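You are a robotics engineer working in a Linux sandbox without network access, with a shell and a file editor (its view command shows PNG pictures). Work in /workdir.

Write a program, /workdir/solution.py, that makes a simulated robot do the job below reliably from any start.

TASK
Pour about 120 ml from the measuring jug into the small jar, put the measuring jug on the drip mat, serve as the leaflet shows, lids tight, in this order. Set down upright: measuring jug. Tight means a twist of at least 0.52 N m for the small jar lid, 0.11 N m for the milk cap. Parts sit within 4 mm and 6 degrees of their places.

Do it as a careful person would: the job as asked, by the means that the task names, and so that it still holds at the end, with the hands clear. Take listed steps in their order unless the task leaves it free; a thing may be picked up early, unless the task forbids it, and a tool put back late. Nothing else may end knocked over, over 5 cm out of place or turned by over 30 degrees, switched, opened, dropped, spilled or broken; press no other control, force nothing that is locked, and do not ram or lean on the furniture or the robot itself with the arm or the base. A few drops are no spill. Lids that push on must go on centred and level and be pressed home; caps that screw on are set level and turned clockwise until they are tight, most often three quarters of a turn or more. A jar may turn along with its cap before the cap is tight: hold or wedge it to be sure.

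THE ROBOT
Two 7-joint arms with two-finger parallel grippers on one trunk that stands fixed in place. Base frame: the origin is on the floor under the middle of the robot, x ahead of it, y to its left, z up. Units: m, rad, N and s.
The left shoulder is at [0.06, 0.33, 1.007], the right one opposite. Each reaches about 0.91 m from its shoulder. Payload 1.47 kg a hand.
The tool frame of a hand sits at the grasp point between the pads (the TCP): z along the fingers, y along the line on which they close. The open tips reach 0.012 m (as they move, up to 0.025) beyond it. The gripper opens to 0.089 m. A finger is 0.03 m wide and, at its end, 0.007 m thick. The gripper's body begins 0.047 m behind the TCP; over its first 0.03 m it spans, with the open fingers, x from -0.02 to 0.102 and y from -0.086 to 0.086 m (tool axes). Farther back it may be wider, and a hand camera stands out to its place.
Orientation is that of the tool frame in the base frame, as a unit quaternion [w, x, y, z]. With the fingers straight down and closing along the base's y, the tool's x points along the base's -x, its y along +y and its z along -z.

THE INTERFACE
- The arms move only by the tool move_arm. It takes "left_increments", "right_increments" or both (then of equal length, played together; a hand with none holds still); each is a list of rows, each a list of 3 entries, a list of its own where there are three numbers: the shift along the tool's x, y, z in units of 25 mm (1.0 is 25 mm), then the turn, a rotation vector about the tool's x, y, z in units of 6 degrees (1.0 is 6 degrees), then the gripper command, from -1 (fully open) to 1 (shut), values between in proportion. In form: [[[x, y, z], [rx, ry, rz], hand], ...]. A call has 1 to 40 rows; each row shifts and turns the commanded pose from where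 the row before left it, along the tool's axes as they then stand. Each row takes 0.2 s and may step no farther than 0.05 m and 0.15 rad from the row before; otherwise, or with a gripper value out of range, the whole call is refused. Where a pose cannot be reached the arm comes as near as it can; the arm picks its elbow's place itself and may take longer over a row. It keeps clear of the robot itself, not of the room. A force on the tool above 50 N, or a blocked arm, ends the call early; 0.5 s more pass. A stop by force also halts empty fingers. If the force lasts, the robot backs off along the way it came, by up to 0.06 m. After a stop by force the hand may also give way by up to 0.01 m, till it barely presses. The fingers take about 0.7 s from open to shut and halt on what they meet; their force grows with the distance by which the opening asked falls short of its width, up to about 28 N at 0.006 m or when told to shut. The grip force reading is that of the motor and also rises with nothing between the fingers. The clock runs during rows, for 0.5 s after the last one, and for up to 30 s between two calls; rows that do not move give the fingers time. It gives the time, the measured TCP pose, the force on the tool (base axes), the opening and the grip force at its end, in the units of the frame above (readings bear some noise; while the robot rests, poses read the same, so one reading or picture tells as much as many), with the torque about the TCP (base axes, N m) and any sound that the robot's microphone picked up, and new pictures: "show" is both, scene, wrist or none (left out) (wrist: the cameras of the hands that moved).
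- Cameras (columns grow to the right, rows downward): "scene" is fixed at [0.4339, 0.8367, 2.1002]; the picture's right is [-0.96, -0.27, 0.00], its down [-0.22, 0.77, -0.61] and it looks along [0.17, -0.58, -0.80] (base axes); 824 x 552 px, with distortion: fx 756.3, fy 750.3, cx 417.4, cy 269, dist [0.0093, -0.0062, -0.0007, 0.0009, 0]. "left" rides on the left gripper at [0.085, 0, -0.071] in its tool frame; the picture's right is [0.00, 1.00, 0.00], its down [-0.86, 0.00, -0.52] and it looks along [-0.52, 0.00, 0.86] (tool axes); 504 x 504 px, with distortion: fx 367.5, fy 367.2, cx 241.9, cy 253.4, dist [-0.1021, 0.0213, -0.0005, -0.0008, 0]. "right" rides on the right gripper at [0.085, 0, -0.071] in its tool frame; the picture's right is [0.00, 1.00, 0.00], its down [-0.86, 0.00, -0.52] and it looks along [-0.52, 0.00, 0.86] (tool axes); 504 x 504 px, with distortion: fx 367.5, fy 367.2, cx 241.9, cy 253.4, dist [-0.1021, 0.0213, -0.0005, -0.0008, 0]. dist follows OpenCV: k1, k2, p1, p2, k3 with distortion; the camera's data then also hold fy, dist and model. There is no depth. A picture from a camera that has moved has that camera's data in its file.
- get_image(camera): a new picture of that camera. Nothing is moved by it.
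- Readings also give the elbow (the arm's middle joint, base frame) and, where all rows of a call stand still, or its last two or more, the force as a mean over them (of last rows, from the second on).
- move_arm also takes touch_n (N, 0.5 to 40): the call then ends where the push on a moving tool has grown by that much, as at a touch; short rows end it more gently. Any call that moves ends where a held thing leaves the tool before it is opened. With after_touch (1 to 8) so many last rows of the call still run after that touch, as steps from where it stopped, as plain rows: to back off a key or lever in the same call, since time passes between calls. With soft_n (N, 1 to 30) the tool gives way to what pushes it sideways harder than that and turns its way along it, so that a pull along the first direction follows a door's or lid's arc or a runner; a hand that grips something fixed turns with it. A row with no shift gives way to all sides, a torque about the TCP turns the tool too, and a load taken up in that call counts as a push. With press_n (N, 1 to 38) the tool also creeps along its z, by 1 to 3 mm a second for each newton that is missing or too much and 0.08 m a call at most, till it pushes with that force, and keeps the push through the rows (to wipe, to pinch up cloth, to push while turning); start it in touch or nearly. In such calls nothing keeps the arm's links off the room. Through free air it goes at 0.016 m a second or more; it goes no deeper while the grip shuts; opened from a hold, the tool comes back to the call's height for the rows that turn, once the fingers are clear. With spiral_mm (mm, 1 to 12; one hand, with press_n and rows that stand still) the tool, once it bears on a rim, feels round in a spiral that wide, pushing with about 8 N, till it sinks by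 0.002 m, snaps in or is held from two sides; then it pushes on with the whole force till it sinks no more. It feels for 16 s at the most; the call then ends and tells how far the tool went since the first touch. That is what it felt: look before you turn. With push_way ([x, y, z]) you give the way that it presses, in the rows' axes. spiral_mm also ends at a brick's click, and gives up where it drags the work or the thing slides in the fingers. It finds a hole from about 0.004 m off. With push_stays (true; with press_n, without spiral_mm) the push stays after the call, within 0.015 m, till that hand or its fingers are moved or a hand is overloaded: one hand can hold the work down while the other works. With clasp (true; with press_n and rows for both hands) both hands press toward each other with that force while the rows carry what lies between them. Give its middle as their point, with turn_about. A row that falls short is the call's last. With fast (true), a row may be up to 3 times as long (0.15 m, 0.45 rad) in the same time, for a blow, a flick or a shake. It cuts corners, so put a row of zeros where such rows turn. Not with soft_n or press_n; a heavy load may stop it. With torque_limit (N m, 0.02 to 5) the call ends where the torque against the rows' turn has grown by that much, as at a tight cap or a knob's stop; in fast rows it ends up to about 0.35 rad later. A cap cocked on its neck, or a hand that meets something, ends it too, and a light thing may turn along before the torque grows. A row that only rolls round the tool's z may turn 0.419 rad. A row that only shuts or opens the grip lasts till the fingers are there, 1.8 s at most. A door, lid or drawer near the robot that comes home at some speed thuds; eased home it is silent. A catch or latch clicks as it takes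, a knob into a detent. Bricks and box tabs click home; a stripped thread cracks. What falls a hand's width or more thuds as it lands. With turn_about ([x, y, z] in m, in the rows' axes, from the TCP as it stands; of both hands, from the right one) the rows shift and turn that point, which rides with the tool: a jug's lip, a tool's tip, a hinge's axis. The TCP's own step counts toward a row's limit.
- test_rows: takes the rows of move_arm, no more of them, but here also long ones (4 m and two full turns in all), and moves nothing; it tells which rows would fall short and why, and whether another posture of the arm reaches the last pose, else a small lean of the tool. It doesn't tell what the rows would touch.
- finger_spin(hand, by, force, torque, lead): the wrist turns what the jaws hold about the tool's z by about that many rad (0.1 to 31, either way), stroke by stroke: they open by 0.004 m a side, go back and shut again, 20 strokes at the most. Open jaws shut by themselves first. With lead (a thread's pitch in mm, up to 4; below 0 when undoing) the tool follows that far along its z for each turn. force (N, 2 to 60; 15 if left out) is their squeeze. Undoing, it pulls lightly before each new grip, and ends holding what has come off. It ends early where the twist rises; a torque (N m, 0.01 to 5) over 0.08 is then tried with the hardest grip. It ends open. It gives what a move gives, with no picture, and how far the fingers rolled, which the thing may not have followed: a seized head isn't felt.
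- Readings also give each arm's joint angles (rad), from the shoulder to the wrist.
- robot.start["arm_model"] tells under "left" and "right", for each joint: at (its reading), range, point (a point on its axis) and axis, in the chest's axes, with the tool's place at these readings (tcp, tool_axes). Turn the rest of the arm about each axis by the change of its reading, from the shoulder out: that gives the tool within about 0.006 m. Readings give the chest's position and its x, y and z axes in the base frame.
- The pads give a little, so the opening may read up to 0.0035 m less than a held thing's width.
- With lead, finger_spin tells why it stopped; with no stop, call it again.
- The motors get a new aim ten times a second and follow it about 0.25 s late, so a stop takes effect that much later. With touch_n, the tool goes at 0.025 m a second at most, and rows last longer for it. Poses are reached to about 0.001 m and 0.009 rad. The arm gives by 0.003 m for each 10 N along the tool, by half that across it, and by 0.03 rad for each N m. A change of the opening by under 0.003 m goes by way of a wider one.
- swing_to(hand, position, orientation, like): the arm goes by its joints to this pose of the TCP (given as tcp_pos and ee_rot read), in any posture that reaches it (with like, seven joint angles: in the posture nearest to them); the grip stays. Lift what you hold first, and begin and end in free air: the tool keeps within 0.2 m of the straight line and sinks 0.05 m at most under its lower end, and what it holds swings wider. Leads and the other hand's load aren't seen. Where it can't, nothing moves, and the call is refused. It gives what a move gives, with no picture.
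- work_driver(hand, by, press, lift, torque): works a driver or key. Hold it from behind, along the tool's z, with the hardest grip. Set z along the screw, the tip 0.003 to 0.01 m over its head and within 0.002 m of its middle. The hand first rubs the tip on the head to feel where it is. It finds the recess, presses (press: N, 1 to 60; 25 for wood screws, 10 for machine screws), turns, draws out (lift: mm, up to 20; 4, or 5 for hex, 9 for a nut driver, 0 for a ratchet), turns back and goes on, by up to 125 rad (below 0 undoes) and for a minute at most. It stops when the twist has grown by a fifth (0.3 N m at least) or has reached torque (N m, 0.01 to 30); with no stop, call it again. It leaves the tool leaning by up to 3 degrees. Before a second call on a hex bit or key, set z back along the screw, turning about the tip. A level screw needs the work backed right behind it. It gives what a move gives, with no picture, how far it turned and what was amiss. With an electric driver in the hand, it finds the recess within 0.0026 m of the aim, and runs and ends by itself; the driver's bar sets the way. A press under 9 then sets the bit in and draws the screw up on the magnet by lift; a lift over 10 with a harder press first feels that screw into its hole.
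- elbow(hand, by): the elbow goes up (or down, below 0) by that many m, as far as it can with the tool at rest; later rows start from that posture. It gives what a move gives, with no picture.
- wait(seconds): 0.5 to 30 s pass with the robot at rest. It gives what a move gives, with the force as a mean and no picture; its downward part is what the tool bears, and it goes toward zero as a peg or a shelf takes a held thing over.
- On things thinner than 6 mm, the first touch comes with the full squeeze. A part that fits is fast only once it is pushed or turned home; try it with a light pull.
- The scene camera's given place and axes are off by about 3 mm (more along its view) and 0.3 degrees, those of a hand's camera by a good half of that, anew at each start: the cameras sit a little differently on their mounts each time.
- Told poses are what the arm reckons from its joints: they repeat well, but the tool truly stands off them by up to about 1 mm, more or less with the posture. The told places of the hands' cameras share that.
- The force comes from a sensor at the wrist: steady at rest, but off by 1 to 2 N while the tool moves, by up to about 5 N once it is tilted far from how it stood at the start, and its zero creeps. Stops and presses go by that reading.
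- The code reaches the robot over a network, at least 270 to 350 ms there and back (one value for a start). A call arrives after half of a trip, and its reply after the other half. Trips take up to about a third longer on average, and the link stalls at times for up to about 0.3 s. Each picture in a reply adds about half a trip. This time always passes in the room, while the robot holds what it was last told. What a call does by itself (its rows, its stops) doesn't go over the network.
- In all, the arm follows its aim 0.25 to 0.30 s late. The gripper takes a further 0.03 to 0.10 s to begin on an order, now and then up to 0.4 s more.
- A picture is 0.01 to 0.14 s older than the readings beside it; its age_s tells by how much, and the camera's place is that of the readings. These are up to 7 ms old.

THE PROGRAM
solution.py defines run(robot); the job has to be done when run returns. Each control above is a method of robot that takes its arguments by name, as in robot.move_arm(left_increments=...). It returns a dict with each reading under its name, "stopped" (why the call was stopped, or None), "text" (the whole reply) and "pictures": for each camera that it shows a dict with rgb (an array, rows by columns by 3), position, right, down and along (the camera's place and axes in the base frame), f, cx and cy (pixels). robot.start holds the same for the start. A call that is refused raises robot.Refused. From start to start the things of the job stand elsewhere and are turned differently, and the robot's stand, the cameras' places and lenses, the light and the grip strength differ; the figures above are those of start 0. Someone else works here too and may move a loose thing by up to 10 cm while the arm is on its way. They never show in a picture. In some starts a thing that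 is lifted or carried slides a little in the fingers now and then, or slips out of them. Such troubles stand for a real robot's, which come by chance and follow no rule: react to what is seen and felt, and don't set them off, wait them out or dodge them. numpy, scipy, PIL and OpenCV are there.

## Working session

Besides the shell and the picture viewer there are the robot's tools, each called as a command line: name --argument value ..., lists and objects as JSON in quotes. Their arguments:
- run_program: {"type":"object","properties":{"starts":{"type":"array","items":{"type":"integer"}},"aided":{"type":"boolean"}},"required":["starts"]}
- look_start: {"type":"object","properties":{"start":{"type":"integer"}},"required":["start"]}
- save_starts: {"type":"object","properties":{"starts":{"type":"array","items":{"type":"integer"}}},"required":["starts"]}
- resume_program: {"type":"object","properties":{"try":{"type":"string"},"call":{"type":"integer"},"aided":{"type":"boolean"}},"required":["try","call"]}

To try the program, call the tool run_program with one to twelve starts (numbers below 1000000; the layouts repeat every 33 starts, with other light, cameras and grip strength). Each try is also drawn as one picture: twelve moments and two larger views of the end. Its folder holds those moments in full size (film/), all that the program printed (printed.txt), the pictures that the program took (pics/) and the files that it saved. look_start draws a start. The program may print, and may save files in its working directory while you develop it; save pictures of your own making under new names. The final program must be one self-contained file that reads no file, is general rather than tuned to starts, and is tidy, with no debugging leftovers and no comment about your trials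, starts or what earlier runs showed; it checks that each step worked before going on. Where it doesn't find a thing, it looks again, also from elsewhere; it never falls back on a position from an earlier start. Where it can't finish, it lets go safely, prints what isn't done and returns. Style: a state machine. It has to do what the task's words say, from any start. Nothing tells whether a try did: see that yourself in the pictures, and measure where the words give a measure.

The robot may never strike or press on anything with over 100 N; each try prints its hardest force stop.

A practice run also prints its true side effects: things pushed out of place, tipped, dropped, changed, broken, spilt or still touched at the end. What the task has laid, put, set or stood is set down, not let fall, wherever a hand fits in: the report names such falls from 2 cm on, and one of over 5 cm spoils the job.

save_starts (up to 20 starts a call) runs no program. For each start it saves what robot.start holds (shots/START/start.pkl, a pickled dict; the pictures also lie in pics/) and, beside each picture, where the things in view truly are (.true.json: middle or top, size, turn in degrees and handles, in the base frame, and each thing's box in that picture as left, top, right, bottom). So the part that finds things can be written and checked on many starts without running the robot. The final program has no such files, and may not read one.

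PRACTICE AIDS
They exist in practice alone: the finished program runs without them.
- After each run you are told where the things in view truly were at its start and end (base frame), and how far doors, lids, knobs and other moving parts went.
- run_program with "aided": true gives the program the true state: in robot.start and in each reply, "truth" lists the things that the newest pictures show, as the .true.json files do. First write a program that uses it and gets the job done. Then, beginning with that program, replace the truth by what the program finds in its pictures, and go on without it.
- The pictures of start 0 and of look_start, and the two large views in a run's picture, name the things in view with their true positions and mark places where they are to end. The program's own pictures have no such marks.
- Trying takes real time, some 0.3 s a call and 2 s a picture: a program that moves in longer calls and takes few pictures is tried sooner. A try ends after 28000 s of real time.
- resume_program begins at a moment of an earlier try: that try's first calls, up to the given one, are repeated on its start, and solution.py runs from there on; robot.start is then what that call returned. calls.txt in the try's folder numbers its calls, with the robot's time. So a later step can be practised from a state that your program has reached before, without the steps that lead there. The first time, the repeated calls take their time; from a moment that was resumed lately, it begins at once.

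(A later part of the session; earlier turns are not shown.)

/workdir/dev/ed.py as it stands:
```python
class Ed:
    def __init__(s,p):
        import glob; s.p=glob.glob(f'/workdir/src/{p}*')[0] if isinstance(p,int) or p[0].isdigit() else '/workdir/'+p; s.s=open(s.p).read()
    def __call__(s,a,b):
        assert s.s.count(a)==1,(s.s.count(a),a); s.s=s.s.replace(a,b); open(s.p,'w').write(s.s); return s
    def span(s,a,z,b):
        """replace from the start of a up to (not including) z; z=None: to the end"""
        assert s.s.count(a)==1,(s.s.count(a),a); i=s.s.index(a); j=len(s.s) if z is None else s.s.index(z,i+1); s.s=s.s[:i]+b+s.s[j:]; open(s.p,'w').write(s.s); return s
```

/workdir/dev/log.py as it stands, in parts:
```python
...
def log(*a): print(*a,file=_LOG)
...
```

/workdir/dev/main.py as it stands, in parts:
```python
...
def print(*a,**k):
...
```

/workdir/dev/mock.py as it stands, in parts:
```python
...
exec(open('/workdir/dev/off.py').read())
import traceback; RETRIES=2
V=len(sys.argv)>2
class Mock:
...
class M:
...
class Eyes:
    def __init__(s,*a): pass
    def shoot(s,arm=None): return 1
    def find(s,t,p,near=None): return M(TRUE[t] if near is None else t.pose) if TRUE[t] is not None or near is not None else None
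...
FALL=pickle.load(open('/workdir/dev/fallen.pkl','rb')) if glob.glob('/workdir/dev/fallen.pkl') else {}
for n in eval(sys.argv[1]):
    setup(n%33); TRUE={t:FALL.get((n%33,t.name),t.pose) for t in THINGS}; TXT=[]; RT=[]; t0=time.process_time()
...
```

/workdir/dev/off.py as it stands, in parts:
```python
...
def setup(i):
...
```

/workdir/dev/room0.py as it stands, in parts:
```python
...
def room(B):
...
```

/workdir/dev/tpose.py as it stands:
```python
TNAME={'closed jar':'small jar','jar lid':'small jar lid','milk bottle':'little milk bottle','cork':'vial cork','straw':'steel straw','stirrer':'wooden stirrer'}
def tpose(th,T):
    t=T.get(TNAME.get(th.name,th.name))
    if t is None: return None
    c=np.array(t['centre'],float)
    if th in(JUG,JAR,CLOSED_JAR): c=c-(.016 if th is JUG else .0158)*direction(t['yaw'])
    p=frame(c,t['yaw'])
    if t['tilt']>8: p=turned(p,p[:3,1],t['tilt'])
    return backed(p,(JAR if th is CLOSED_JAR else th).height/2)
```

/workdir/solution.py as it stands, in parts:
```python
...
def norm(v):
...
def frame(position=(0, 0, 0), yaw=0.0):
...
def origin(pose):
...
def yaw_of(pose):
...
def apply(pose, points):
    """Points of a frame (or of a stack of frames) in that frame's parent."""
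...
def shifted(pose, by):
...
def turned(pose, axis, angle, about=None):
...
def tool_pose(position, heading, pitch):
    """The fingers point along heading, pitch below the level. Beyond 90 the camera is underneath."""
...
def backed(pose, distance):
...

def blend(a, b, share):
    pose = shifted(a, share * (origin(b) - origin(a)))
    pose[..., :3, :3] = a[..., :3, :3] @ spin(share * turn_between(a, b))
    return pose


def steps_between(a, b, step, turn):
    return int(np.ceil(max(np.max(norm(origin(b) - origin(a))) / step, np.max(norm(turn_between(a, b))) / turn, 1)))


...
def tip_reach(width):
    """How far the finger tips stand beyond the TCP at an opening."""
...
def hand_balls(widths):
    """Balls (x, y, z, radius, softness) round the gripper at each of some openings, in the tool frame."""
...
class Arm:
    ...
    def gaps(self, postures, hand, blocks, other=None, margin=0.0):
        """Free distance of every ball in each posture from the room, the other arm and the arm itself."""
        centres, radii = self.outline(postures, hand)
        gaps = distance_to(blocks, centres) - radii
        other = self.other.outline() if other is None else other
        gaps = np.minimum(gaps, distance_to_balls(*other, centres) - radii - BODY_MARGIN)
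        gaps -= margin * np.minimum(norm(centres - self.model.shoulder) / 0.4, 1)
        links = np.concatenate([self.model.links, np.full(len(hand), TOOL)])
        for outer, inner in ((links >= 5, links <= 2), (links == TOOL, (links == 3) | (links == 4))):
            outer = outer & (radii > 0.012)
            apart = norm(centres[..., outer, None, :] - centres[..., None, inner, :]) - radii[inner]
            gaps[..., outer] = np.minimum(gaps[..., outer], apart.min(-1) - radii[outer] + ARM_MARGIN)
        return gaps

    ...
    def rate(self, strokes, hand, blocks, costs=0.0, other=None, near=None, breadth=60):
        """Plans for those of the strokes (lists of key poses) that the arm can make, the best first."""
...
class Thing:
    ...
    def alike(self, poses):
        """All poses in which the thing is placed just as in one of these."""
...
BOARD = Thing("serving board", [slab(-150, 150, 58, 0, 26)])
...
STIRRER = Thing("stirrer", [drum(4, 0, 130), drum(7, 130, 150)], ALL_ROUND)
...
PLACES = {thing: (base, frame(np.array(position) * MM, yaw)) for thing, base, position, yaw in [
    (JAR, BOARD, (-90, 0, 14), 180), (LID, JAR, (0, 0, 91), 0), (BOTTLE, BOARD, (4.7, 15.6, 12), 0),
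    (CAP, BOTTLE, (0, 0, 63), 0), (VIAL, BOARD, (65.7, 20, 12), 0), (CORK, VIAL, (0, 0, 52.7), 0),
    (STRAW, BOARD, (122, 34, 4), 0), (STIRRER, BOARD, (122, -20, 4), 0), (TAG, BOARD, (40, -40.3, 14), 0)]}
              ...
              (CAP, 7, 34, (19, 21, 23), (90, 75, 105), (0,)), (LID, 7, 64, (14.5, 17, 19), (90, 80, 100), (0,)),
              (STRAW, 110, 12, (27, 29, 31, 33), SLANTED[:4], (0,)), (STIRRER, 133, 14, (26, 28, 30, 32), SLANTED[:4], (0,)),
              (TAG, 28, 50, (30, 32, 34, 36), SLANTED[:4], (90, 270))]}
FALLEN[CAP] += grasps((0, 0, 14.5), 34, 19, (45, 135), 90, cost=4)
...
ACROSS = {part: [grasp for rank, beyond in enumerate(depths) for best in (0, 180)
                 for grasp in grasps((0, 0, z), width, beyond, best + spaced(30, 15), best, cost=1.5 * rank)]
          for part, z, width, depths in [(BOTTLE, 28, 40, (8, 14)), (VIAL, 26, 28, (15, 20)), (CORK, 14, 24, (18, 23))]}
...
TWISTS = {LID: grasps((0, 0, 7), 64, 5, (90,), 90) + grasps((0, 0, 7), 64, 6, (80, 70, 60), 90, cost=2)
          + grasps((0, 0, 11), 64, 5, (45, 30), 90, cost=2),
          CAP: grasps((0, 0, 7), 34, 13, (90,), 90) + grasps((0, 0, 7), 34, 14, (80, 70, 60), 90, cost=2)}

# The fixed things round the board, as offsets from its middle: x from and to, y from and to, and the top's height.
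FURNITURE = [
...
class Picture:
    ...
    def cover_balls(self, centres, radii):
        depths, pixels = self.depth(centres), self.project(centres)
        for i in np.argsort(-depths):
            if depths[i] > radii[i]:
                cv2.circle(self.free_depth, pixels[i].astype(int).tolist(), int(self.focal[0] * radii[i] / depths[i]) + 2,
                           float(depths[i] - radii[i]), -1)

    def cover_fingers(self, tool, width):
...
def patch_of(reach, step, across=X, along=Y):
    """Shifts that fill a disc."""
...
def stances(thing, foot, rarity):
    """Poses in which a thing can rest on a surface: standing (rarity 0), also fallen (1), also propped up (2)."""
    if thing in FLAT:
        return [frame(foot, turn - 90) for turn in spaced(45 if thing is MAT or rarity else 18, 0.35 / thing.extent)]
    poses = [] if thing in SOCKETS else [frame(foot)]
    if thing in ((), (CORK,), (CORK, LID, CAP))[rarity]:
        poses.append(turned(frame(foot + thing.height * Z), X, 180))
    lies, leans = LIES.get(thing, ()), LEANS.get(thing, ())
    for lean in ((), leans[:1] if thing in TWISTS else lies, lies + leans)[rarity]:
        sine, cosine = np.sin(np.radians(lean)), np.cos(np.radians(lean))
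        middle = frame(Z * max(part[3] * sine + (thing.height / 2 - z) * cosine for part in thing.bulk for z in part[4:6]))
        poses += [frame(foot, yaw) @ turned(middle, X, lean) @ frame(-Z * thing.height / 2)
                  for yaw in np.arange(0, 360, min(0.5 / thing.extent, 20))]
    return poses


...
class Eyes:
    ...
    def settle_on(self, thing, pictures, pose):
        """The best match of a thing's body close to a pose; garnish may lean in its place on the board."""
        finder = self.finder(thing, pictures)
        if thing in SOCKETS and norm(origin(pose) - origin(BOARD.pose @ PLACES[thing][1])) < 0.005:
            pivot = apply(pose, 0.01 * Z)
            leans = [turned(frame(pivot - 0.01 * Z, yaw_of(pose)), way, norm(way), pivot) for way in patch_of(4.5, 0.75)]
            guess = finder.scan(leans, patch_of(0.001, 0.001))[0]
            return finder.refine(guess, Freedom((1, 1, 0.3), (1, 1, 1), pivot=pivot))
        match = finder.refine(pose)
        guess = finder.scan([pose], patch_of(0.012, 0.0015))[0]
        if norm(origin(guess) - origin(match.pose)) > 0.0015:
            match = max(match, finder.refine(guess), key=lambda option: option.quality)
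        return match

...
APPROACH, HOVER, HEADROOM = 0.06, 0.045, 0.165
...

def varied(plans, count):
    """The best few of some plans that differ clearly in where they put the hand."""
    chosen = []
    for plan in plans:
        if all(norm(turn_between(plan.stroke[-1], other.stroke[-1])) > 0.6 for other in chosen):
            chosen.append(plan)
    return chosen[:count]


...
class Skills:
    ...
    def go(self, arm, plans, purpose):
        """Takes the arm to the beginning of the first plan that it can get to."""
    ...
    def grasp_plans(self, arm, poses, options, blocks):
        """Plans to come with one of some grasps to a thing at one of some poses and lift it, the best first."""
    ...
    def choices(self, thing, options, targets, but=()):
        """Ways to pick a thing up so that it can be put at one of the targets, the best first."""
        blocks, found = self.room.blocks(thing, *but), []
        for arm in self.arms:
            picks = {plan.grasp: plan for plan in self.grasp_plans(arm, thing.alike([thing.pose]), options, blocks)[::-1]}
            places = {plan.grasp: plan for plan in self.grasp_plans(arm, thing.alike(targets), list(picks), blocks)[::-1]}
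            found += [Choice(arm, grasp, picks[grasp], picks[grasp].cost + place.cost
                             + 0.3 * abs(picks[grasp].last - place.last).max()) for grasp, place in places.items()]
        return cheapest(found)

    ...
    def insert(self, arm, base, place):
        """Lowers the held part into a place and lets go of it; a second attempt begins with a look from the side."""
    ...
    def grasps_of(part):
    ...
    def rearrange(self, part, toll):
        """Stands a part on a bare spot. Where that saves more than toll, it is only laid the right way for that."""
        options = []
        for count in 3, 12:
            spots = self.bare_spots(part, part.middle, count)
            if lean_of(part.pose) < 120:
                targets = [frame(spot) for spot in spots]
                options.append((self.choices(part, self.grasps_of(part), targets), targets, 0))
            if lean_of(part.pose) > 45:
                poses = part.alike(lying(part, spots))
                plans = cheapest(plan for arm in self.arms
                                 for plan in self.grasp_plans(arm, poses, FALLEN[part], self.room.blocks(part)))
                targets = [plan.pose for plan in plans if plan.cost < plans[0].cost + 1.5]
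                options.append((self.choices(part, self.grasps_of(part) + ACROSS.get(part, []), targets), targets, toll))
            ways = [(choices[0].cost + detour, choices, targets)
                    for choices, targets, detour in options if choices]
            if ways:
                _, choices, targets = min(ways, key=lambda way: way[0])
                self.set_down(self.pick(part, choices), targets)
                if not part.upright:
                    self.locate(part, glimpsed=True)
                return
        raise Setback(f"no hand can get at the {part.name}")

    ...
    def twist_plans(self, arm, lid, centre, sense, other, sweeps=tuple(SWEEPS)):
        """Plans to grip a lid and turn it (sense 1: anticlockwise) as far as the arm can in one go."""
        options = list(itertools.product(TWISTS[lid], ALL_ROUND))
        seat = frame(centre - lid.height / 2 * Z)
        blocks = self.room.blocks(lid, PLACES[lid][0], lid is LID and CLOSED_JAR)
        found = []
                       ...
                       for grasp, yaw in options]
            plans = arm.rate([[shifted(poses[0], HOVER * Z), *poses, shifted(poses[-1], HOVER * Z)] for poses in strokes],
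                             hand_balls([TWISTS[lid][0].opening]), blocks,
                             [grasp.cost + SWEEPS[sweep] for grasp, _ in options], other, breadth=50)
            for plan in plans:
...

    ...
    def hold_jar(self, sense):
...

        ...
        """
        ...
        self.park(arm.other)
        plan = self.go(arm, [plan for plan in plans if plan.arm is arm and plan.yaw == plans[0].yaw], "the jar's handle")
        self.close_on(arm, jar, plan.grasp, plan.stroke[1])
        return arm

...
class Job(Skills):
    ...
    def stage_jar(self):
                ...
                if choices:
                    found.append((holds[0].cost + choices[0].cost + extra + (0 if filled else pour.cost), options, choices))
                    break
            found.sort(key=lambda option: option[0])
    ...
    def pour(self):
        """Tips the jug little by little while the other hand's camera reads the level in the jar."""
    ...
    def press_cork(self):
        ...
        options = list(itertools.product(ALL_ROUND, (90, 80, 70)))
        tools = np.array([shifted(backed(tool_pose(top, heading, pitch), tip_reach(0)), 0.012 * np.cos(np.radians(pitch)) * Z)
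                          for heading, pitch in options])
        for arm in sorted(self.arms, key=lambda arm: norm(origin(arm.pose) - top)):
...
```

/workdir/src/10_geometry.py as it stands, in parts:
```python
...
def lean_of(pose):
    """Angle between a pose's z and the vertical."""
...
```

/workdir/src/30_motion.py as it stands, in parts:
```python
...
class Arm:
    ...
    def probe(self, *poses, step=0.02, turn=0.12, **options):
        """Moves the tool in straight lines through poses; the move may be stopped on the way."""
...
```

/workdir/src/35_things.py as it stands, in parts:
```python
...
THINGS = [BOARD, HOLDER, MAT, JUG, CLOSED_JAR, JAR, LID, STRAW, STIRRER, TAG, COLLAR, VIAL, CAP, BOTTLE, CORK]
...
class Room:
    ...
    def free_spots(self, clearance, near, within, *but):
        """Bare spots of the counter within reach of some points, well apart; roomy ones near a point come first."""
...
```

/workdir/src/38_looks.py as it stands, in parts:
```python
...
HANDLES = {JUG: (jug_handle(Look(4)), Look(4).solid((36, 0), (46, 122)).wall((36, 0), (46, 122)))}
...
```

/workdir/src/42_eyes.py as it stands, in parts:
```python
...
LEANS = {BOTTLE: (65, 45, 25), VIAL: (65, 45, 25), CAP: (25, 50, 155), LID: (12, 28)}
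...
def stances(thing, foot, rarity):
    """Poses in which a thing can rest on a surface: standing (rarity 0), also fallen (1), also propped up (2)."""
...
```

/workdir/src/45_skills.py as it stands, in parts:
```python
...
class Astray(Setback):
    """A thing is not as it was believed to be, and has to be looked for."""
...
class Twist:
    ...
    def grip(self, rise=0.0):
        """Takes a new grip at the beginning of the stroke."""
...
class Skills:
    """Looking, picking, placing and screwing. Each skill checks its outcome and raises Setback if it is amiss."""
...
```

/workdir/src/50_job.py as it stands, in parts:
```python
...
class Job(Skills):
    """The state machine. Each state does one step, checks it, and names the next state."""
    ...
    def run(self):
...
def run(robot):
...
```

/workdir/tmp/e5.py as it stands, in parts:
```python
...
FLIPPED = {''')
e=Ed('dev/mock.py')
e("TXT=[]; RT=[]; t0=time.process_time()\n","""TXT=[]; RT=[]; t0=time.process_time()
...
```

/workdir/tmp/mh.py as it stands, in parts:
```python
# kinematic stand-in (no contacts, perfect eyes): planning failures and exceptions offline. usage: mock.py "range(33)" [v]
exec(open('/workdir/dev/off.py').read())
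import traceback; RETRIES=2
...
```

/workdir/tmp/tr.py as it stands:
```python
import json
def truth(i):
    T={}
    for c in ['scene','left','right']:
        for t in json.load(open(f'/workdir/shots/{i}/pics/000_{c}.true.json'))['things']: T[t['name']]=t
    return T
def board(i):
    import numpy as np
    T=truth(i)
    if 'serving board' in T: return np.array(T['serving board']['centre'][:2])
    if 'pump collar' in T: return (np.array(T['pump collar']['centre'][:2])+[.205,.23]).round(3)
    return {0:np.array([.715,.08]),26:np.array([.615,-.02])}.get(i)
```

```bash
cd /workdir && cat > tmp/e.py <<'EOF'
import sys; sys.path.insert(0,'/workdir/dev')
from ed import Ed
e=Ed(10)
e('''def blend(a, b, share):''','''def apart(a, b):
    """Distance between the origins of two poses."""
    return norm(origin(a) - origin(b))


def blend(a, b, share):''')
e('np.max(norm(origin(b) - origin(a)))','np.max(apart(a, b))')
import re,glob
for f in glob.glob('/workdir/src/[2-5]*.py'):
    s=open(f).read()
    t=re.sub(r'norm\(origin\(([\w.\[\]]+|self\.model\.tool\(posture\)|BOARD\.pose @ PLACES\[thing\]\[1\])\) - origin\(([\w.\[\]]+|BOARD\.pose @ PLACES\[thing\]\[1\])\)\)',r'apart(\1, \2)',s)
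    if t!=s: open(f,'w').write(t)
e=Ed(30)
e('apart = norm(centres','between = norm(centres'); e('apart.min(-1)','between.min(-1)')
e=Ed(35)
e('''SLANTED[:4], (0,)), (STIRRER, 133''','''SLANTED[:4], (0,)),
              (STIRRER, 133''')
e("x from and to, y from and to, and the top's height.","x from and to, y from and to; then z from and to.")
e=Ed(40)
e('''                cv2.circle(self.free_depth, pixels[i].astype(int).tolist(), int(self.focal[0] * radii[i] / depths[i]) + 2,
                           float(depths[i] - radii[i]), -1)
''','''                size = int(self.focal[0] * radii[i] / depths[i]) + 2
                cv2.circle(self.free_depth, pixels[i].astype(int).tolist(), size, float(depths[i] - radii[i]), -1)
''')
e=Ed(42)
e('''        middle = frame(Z * max(part[3] * sine + (thing.height / 2 - z) * cosine for part in thing.bulk for z in part[4:6]))
        poses += [frame(foot, yaw) @ turned(middle, X, lean)''','''        middle = max(part[3] * sine + (thing.height / 2 - z) * cosine for part in thing.bulk for z in part[4:6])
        poses += [frame(foot, yaw) @ turned(frame(middle * Z), X, lean)''')
e('''            pivot = apply(pose, 0.01 * Z)
            leans = [turned(frame(pivot - 0.01 * Z, yaw_of(pose)), way, norm(way), pivot) for way in patch_of(4.5, 0.75)]
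''','''            pivot = apply(pose, 0.01 * Z)
            upright = frame(pivot - 0.01 * Z, yaw_of(pose))
            leans = [turned(upright, way, norm(way), pivot) for way in patch_of(4.5, 0.75)]
''')
e=Ed(45)
e('''            picks = {plan.grasp: plan for plan in self.grasp_plans(arm, thing.alike([thing.pose]), options, blocks)[::-1]}
            places = {plan.grasp: plan for plan in self.grasp_plans(arm, thing.alike(targets), list(picks), blocks)[::-1]}
''','''            picks = best_by_grasp(self.grasp_plans(arm, thing.alike([thing.pose]), options, blocks))
            places = best_by_grasp(self.grasp_plans(arm, thing.alike(targets), list(picks), blocks))
''')
e('''def varied(plans, count):''','''def best_by_grasp(plans):
    return {plan.grasp: plan for plan in reversed(plans)}


def varied(plans, count):''')
e('''                options.append((self.choices(part, self.grasps_of(part) + ACROSS.get(part, []), targets), targets, toll))
            ways = [(choices[0].cost + detour, choices, targets)
                    for choices, targets, detour in options if choices]
''','''                choices = self.choices(part, self.grasps_of(part) + ACROSS.get(part, []), targets)
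                options.append((choices, targets, toll))
            ways = [(choices[0].cost + detour, choices, targets) for choices, targets, detour in options if choices]
''')
e('''            plans = arm.rate([[shifted(poses[0], HOVER * Z), *poses, shifted(poses[-1], HOVER * Z)] for poses in strokes],
                             hand_balls([TWISTS[lid][0].opening]), blocks,
''','''            strokes = [[shifted(poses[0], HOVER * Z), *poses, shifted(poses[-1], HOVER * Z)] for poses in strokes]
            plans = arm.rate(strokes, hand_balls([TWISTS[lid][0].opening]), blocks,
''')
e('''        plan = self.go(arm, [plan for plan in plans if plan.arm is arm and plan.yaw == plans[0].yaw], "the jar's handle")
''','''        plans = [plan for plan in plans if plan.arm is arm and plan.yaw == plans[0].yaw]
        plan = self.go(arm, plans, "the jar's handle")
''')
e=Ed(50)
e('''                    found.append((holds[0].cost + choices[0].cost + extra + (0 if filled else pour.cost), options, choices))
''','''                    cost = holds[0].cost + choices[0].cost + extra + (0 if filled else pour.cost)
                    found.append((cost, options, choices))
''')
e('''        tools = np.array([shifted(backed(tool_pose(top, heading, pitch), tip_reach(0)), 0.012 * np.cos(np.radians(pitch)) * Z)
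''','''        tools = np.array([backed(tool_pose(top + 0.012 * np.cos(np.radians(pitch)) * Z, heading, pitch), tip_reach(0))
''')
EOF
python tmp/e.py
cat > dev/build.sh <<'EOF'
#!/bin/bash
cd /workdir
python - "$1" <<'PY'
import glob,sys
s='\n\n\n'.join(open(f).read().strip('\n') for f in sorted(glob.glob('src/[0-9]*.py')))+'\n'
if sys.argv[1]!='final': s+=''.join(open(f).read() for f in ['dev/log.py','dev/tpose.py','dev/main.py']+sys.argv[1].split())
open('solution.py','w').write(s)
PY
python -m py_compile solution.py && wc -l solution.py
EOF
dev/build.sh final; awk 'length>120{print FNR": "$0}' solution.py; grep -n "apart" solution.py | cut -c1-170
cat > dev/lint.py <<'EOF'
import ast,re,collections,builtins
s=open('/workdir/solution.py').read(); t=ast.parse(s)
W=collections.Counter(re.findall(r'[A-Za-z_]\w*',re.sub(r'""".*?"""|#[^\n]*','',s,flags=re.S)))
glob=set(dir(builtins))
for n in t.body:
    for m in ([n] if isinstance(n,(ast.FunctionDef,ast.ClassDef)) else ast.walk(n)):
        if isinstance(m,(ast.FunctionDef,ast.ClassDef)): glob.add(m.name)
        if isinstance(m,ast.Name) and isinstance(m.ctx,ast.Store): glob.add(m.id)
        if isinstance(m,ast.alias): glob.add(m.asname or m.name)
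for g in glob-set(dir(builtins)):
    if W[g]<2: print('unused global',g)
loads={n.attr for n in ast.walk(t) if isinstance(n,ast.Attribute) and isinstance(n.ctx,ast.Load)}
for n in ast.walk(t):
    if isinstance(n,ast.Attribute) and isinstance(n.ctx,ast.Store) and n.attr not in loads: print('unused attr',n.attr)
    if isinstance(n,ast.FunctionDef) and W[n.name]<2: print('unused def',n.name)
for c in [t]+[c for c in t.body if isinstance(c,ast.ClassDef)]:
  for n in c.body:
    if isinstance(n,ast.FunctionDef):
        st={m.id for m in ast.walk(n) if isinstance(m,ast.Name) and isinstance(m.ctx,ast.Store)}|{m.arg for m in ast.walk(n) if isinstance(m,ast.arg)}|{m.name for m in ast.walk(n) if isinstance(m,(ast.FunctionDef,ast.ExceptHandler)) and m is not n and m.name}
        ld={m.id for m in ast.walk(n) if isinstance(m,ast.Name) and isinstance(m.ctx,ast.Load)}
        for v in st-ld-{'_','self'}: print('unused local',n.name,v)
        for v in ld-st-glob: print('undefined',n.name,v)
        fn={m.name for m in t.body if isinstance(m,(ast.FunctionDef,ast.ClassDef))}
        for v in st&fn: print('shadows',n.name,v)
EOF
python dev/lint.py
```

```text
2707 solution.py
112:def apart(a, b):
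124:    return int(np.ceil(max(np.max(apart(a, b)) / step, np.max(norm(turn_between(a, b))) / turn, 1)))
538:        self.settled = apart(self.pose, before) < 0.0015 and norm(turn_between(before, self.pose)) < 0.01
575:        if apart(self.model.tool(posture), self.pose) > 0.012:
697:        return apart(pose, self.pose) < 0.004 and norm(turn) < 0.1
839:        """Bare spots of the counter within reach of some points, well apart; roomy ones near a point come first."""
1481:        if thing in SOCKETS and apart(pose, BOARD.pose @ PLACES[thing][1]) < 0.005:
1489:        if apart(guess, match.pose) > 0.0015:
1622:        if not arm.probe(tool, step=0.005, touch_n=force)["stopped"] or apart(arm.pose, tool) < 0.0025:
1854:        elif apart(match.pose, thing.pose) > 0.01 or norm(turn_between(thing.pose, match.pose)) > 0.3:
1858:            if (rival and rival.lines > match.lines + 0.1 and apart(rival.pose, match.pose) > 0.01
2270:                if match.length > 100 and (match.quality < LIKELY or apart(match.pose, thing.pose) > 0.005):
2506:        return not self.holding(JUG) and apart(JUG.pose, MAT.pose) < 0.015
```

```bash
cd /workdir && cat dev/off.py && python - <<'EOF'
s=open('dev/mock.py').read()
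head=s[:s.index("for n in eval(sys.argv[1]):")].replace("RETRIES=2","")
open('dev/fuzz.py','w').write('''# fault injection on the mock: fuzz.py "seeds" -> exceptions / unfinished jobs
_s=open('/workdir/dev/mock.py').read(); exec(_s[:_s.index("for n in eval(sys.argv[1]):")].replace("RETRIES=2",""))
V=False
def where(): return '/'.join([f.name for f in traceback.extract_stack()[2:-2] if f.name not in('play','probe','stay','run','call','move','pick','ct','move_arm','swing_to')][:4])
def hit(p,what):
    if RNG.random()<p*RATE: TXT.append(f'\\n   *{what} {where()}'); return True
_sq=squeeze
def squeeze(arm,thing,grasp):
    if hit(.03,'miss'): arm.grip(0); arm.robot.r[arm.name+'_width']=arm.readings[arm.name+'_width']=0; raise Astray(thing,'shut')
    _sq(arm,thing,grasp)
_ri=reach_in
def reach_in(arm,thing,tool):
    if hit(.02,'met'): arm.probe(blend(arm.pose,tool,.5)); raise Astray(thing,'met')
    _ri(arm,thing,tool)
def track(s,t,p,pose):
    m=M(pose)
    if hit(.025,'unseen '+t.name): m.lines=m.quality=.1
    return m
Eyes.track=track
def in_hand(s,a,p):
    if hit(.03,'swing '+a.held.name): return turned(a.hold,Y,RNG.choice([-20,-13,8,13,20]),apply(a.hold,a.grasp.point))
    return a.hold
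Eyes.in_hand=in_hand
FELL={}
_fd=Eyes.find
def find(s,t,p,near=None):
    if hit(.03,'nofind '+t.name): return None
    if t in FELL and near is not None:
        spot=J.room.free_spots(t.extent+.005,near,[],t)[0]; st=[q for q in stances(t,spot,2) if round(lean_of(q)) not in LEANS.get(t,())]; FELL.pop(t)
        leans=sorted({round(lean_of(q)) for q in st}); l=RNG.choice(leans); st=[q for q in st if round(lean_of(q))==l]; q=st[RNG.integers(len(st))]; TXT.append(f'(fell {l} {spot.round(2)})')
        return M(q@frame(yaw=RNG.uniform(0,360)*(t in HANDLES)))
    return _fd(s,t,p,near)
Eyes.find=find
_sw=Mock.swing_to
def sw(s,hand,*a,**k):
    arm=getattr(J,hand)
    if arm.held and s.r[hand+'_width']>0 and hit(.05,'slip '+arm.held.name): s.r[hand+'_width']=0; FELL[arm.held]=1
    return _sw(s,hand,*a,**k)
Mock.swing_to=sw
_lo=Skills.lower
Skills.lower=staticmethod(lambda arm,goal: .02 if hit(.04,'high') else _lo(arm,goal))
for n in eval(sys.argv[1]):
    setup(n%33); TRUE={t:FALL.get((n%33,t.name),t.pose) for t in THINGS}; TXT=[]; RT=[]; t0=time.process_time(); RNG=np.random.default_rng(n); RATE=1; FELL.clear()
    import gc; GS=[(g,g.cost) for g in gc.get_objects() if isinstance(g,Grasp)]
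    for t in THINGS: t.pose=t.base=None
    r=Mock(n); J=Job(r); _print=print; print=lambda *a:TXT.append('\\n   !'+' '.join(map(str,a))) if 'served' not in a[0] else 0
    bad=False
    try: J.run()
    except Exception: TXT.append('\\n'+traceback.format_exc()[-1100:]); bad=True
    print=_print; bad=bad or J.undone
    for g,c in GS: g.cost=c
    open(f'/workdir/tmp/fuzz_{n}.txt','w').write(' '.join(TXT))
    print(n,f"{r.r['time_s']:.0f}s cpu{time.process_time()-t0:.0f}",'faults',sum('*' in x[:6] for x in TXT),'BAD' if bad else 'ok',flush=True)
''')
EOF
export OMP_NUM_THREADS=1; timeout 300 python dev/fuzz.py "[1]"; cat tmp/fuzz_1.txt
```

```text
# offline helpers: exec src, set poses from truth
import sys,glob,pickle,time
sys.path.insert(0,'/workdir/tmp')
from tr import truth,board
for _f in sorted(glob.glob('/workdir/src/[0-9]*.py')): exec(compile(open(_f).read(),_f,'exec'))
exec(open('/workdir/dev/tpose.py').read())
np.set_printoptions(precision=3,suppress=True,linewidth=170)
class Rb:
    class Refused(Exception): pass
    def __init__(s,i): s.start=pickle.load(open(f'/workdir/shots/{i}/start.pkl','rb'))
def setup(i):
    T=truth(i)
    for t in THINGS: t.pose=tpose(t,T)
    JAR.pose=LID.pose=None; BOARD.pose=frame([*board(i),.9],-90)
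    if HOLDER.pose is None: HOLDER.pose=TAG.pose@frame([-.082,0,-.008])
    return Room(origin(BOARD.pose))
1 299s cpu19 faults 2 BAD

   *nofind pump collar survey/find jar:r30/3 H4.9 [r200] H6.3 [l70h] jug:l40/4 jar:l90/2 
   *unseen serving board seat_jar/seat/insert/hover 
   !seat_jar: the serving board is in doubt: it is not seen in its place 
Traceback (most recent call last):
  File "/workdir/dev/fuzz.py", line 48, in <module>
    try: J.run()
         ~~~~~^^
  File "/workdir/src/50_job.py", line 44, in run
    state, setbacks = state(), 0
                      ~~~~~^^
  File "/workdir/src/50_job.py", line 357, in seat_jar
    self.seat(JAR)
    ~~~~~~~~~^^^^^
  File "/workdir/src/50_job.py", line 352, in seat
    self.insert(arm, *PLACES[part])
    ~~~~~~~~~~~^^^^^^^^^^^^^^^^^^^^
  File "/workdir/src/45_skills.py", line 446, in insert
    side_views = self.look_across(arm, base) if again else []
                 ~~~~~~~~~~~~~~~~^^^^^^^^^^^
  File "/workdir/src/45_skills.py", line 375, in look_across
    picture.eye -= apply(match.pose @ inverse(base.pose), middle) - middle
    ^^^^^^^^^^^
AttributeError: 'int' object has no attribute 'eye'
```

```bash
cd /workdir && sed -i 's/    def shoot(s,arm=None): return 1/    def shoot(s,arm=None): p=M(None); p.eye=np.zeros(3); return p/' dev/mock.py && export OMP_NUM_THREADS=1 OPENBLAS_NUM_THREADS=1 && (nice -n 19 python dev/fuzz.py "range(66)" > tmp/fz_a.txt 2>&1 &) ; dev/build.sh
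```

```text
2804 solution.py
```

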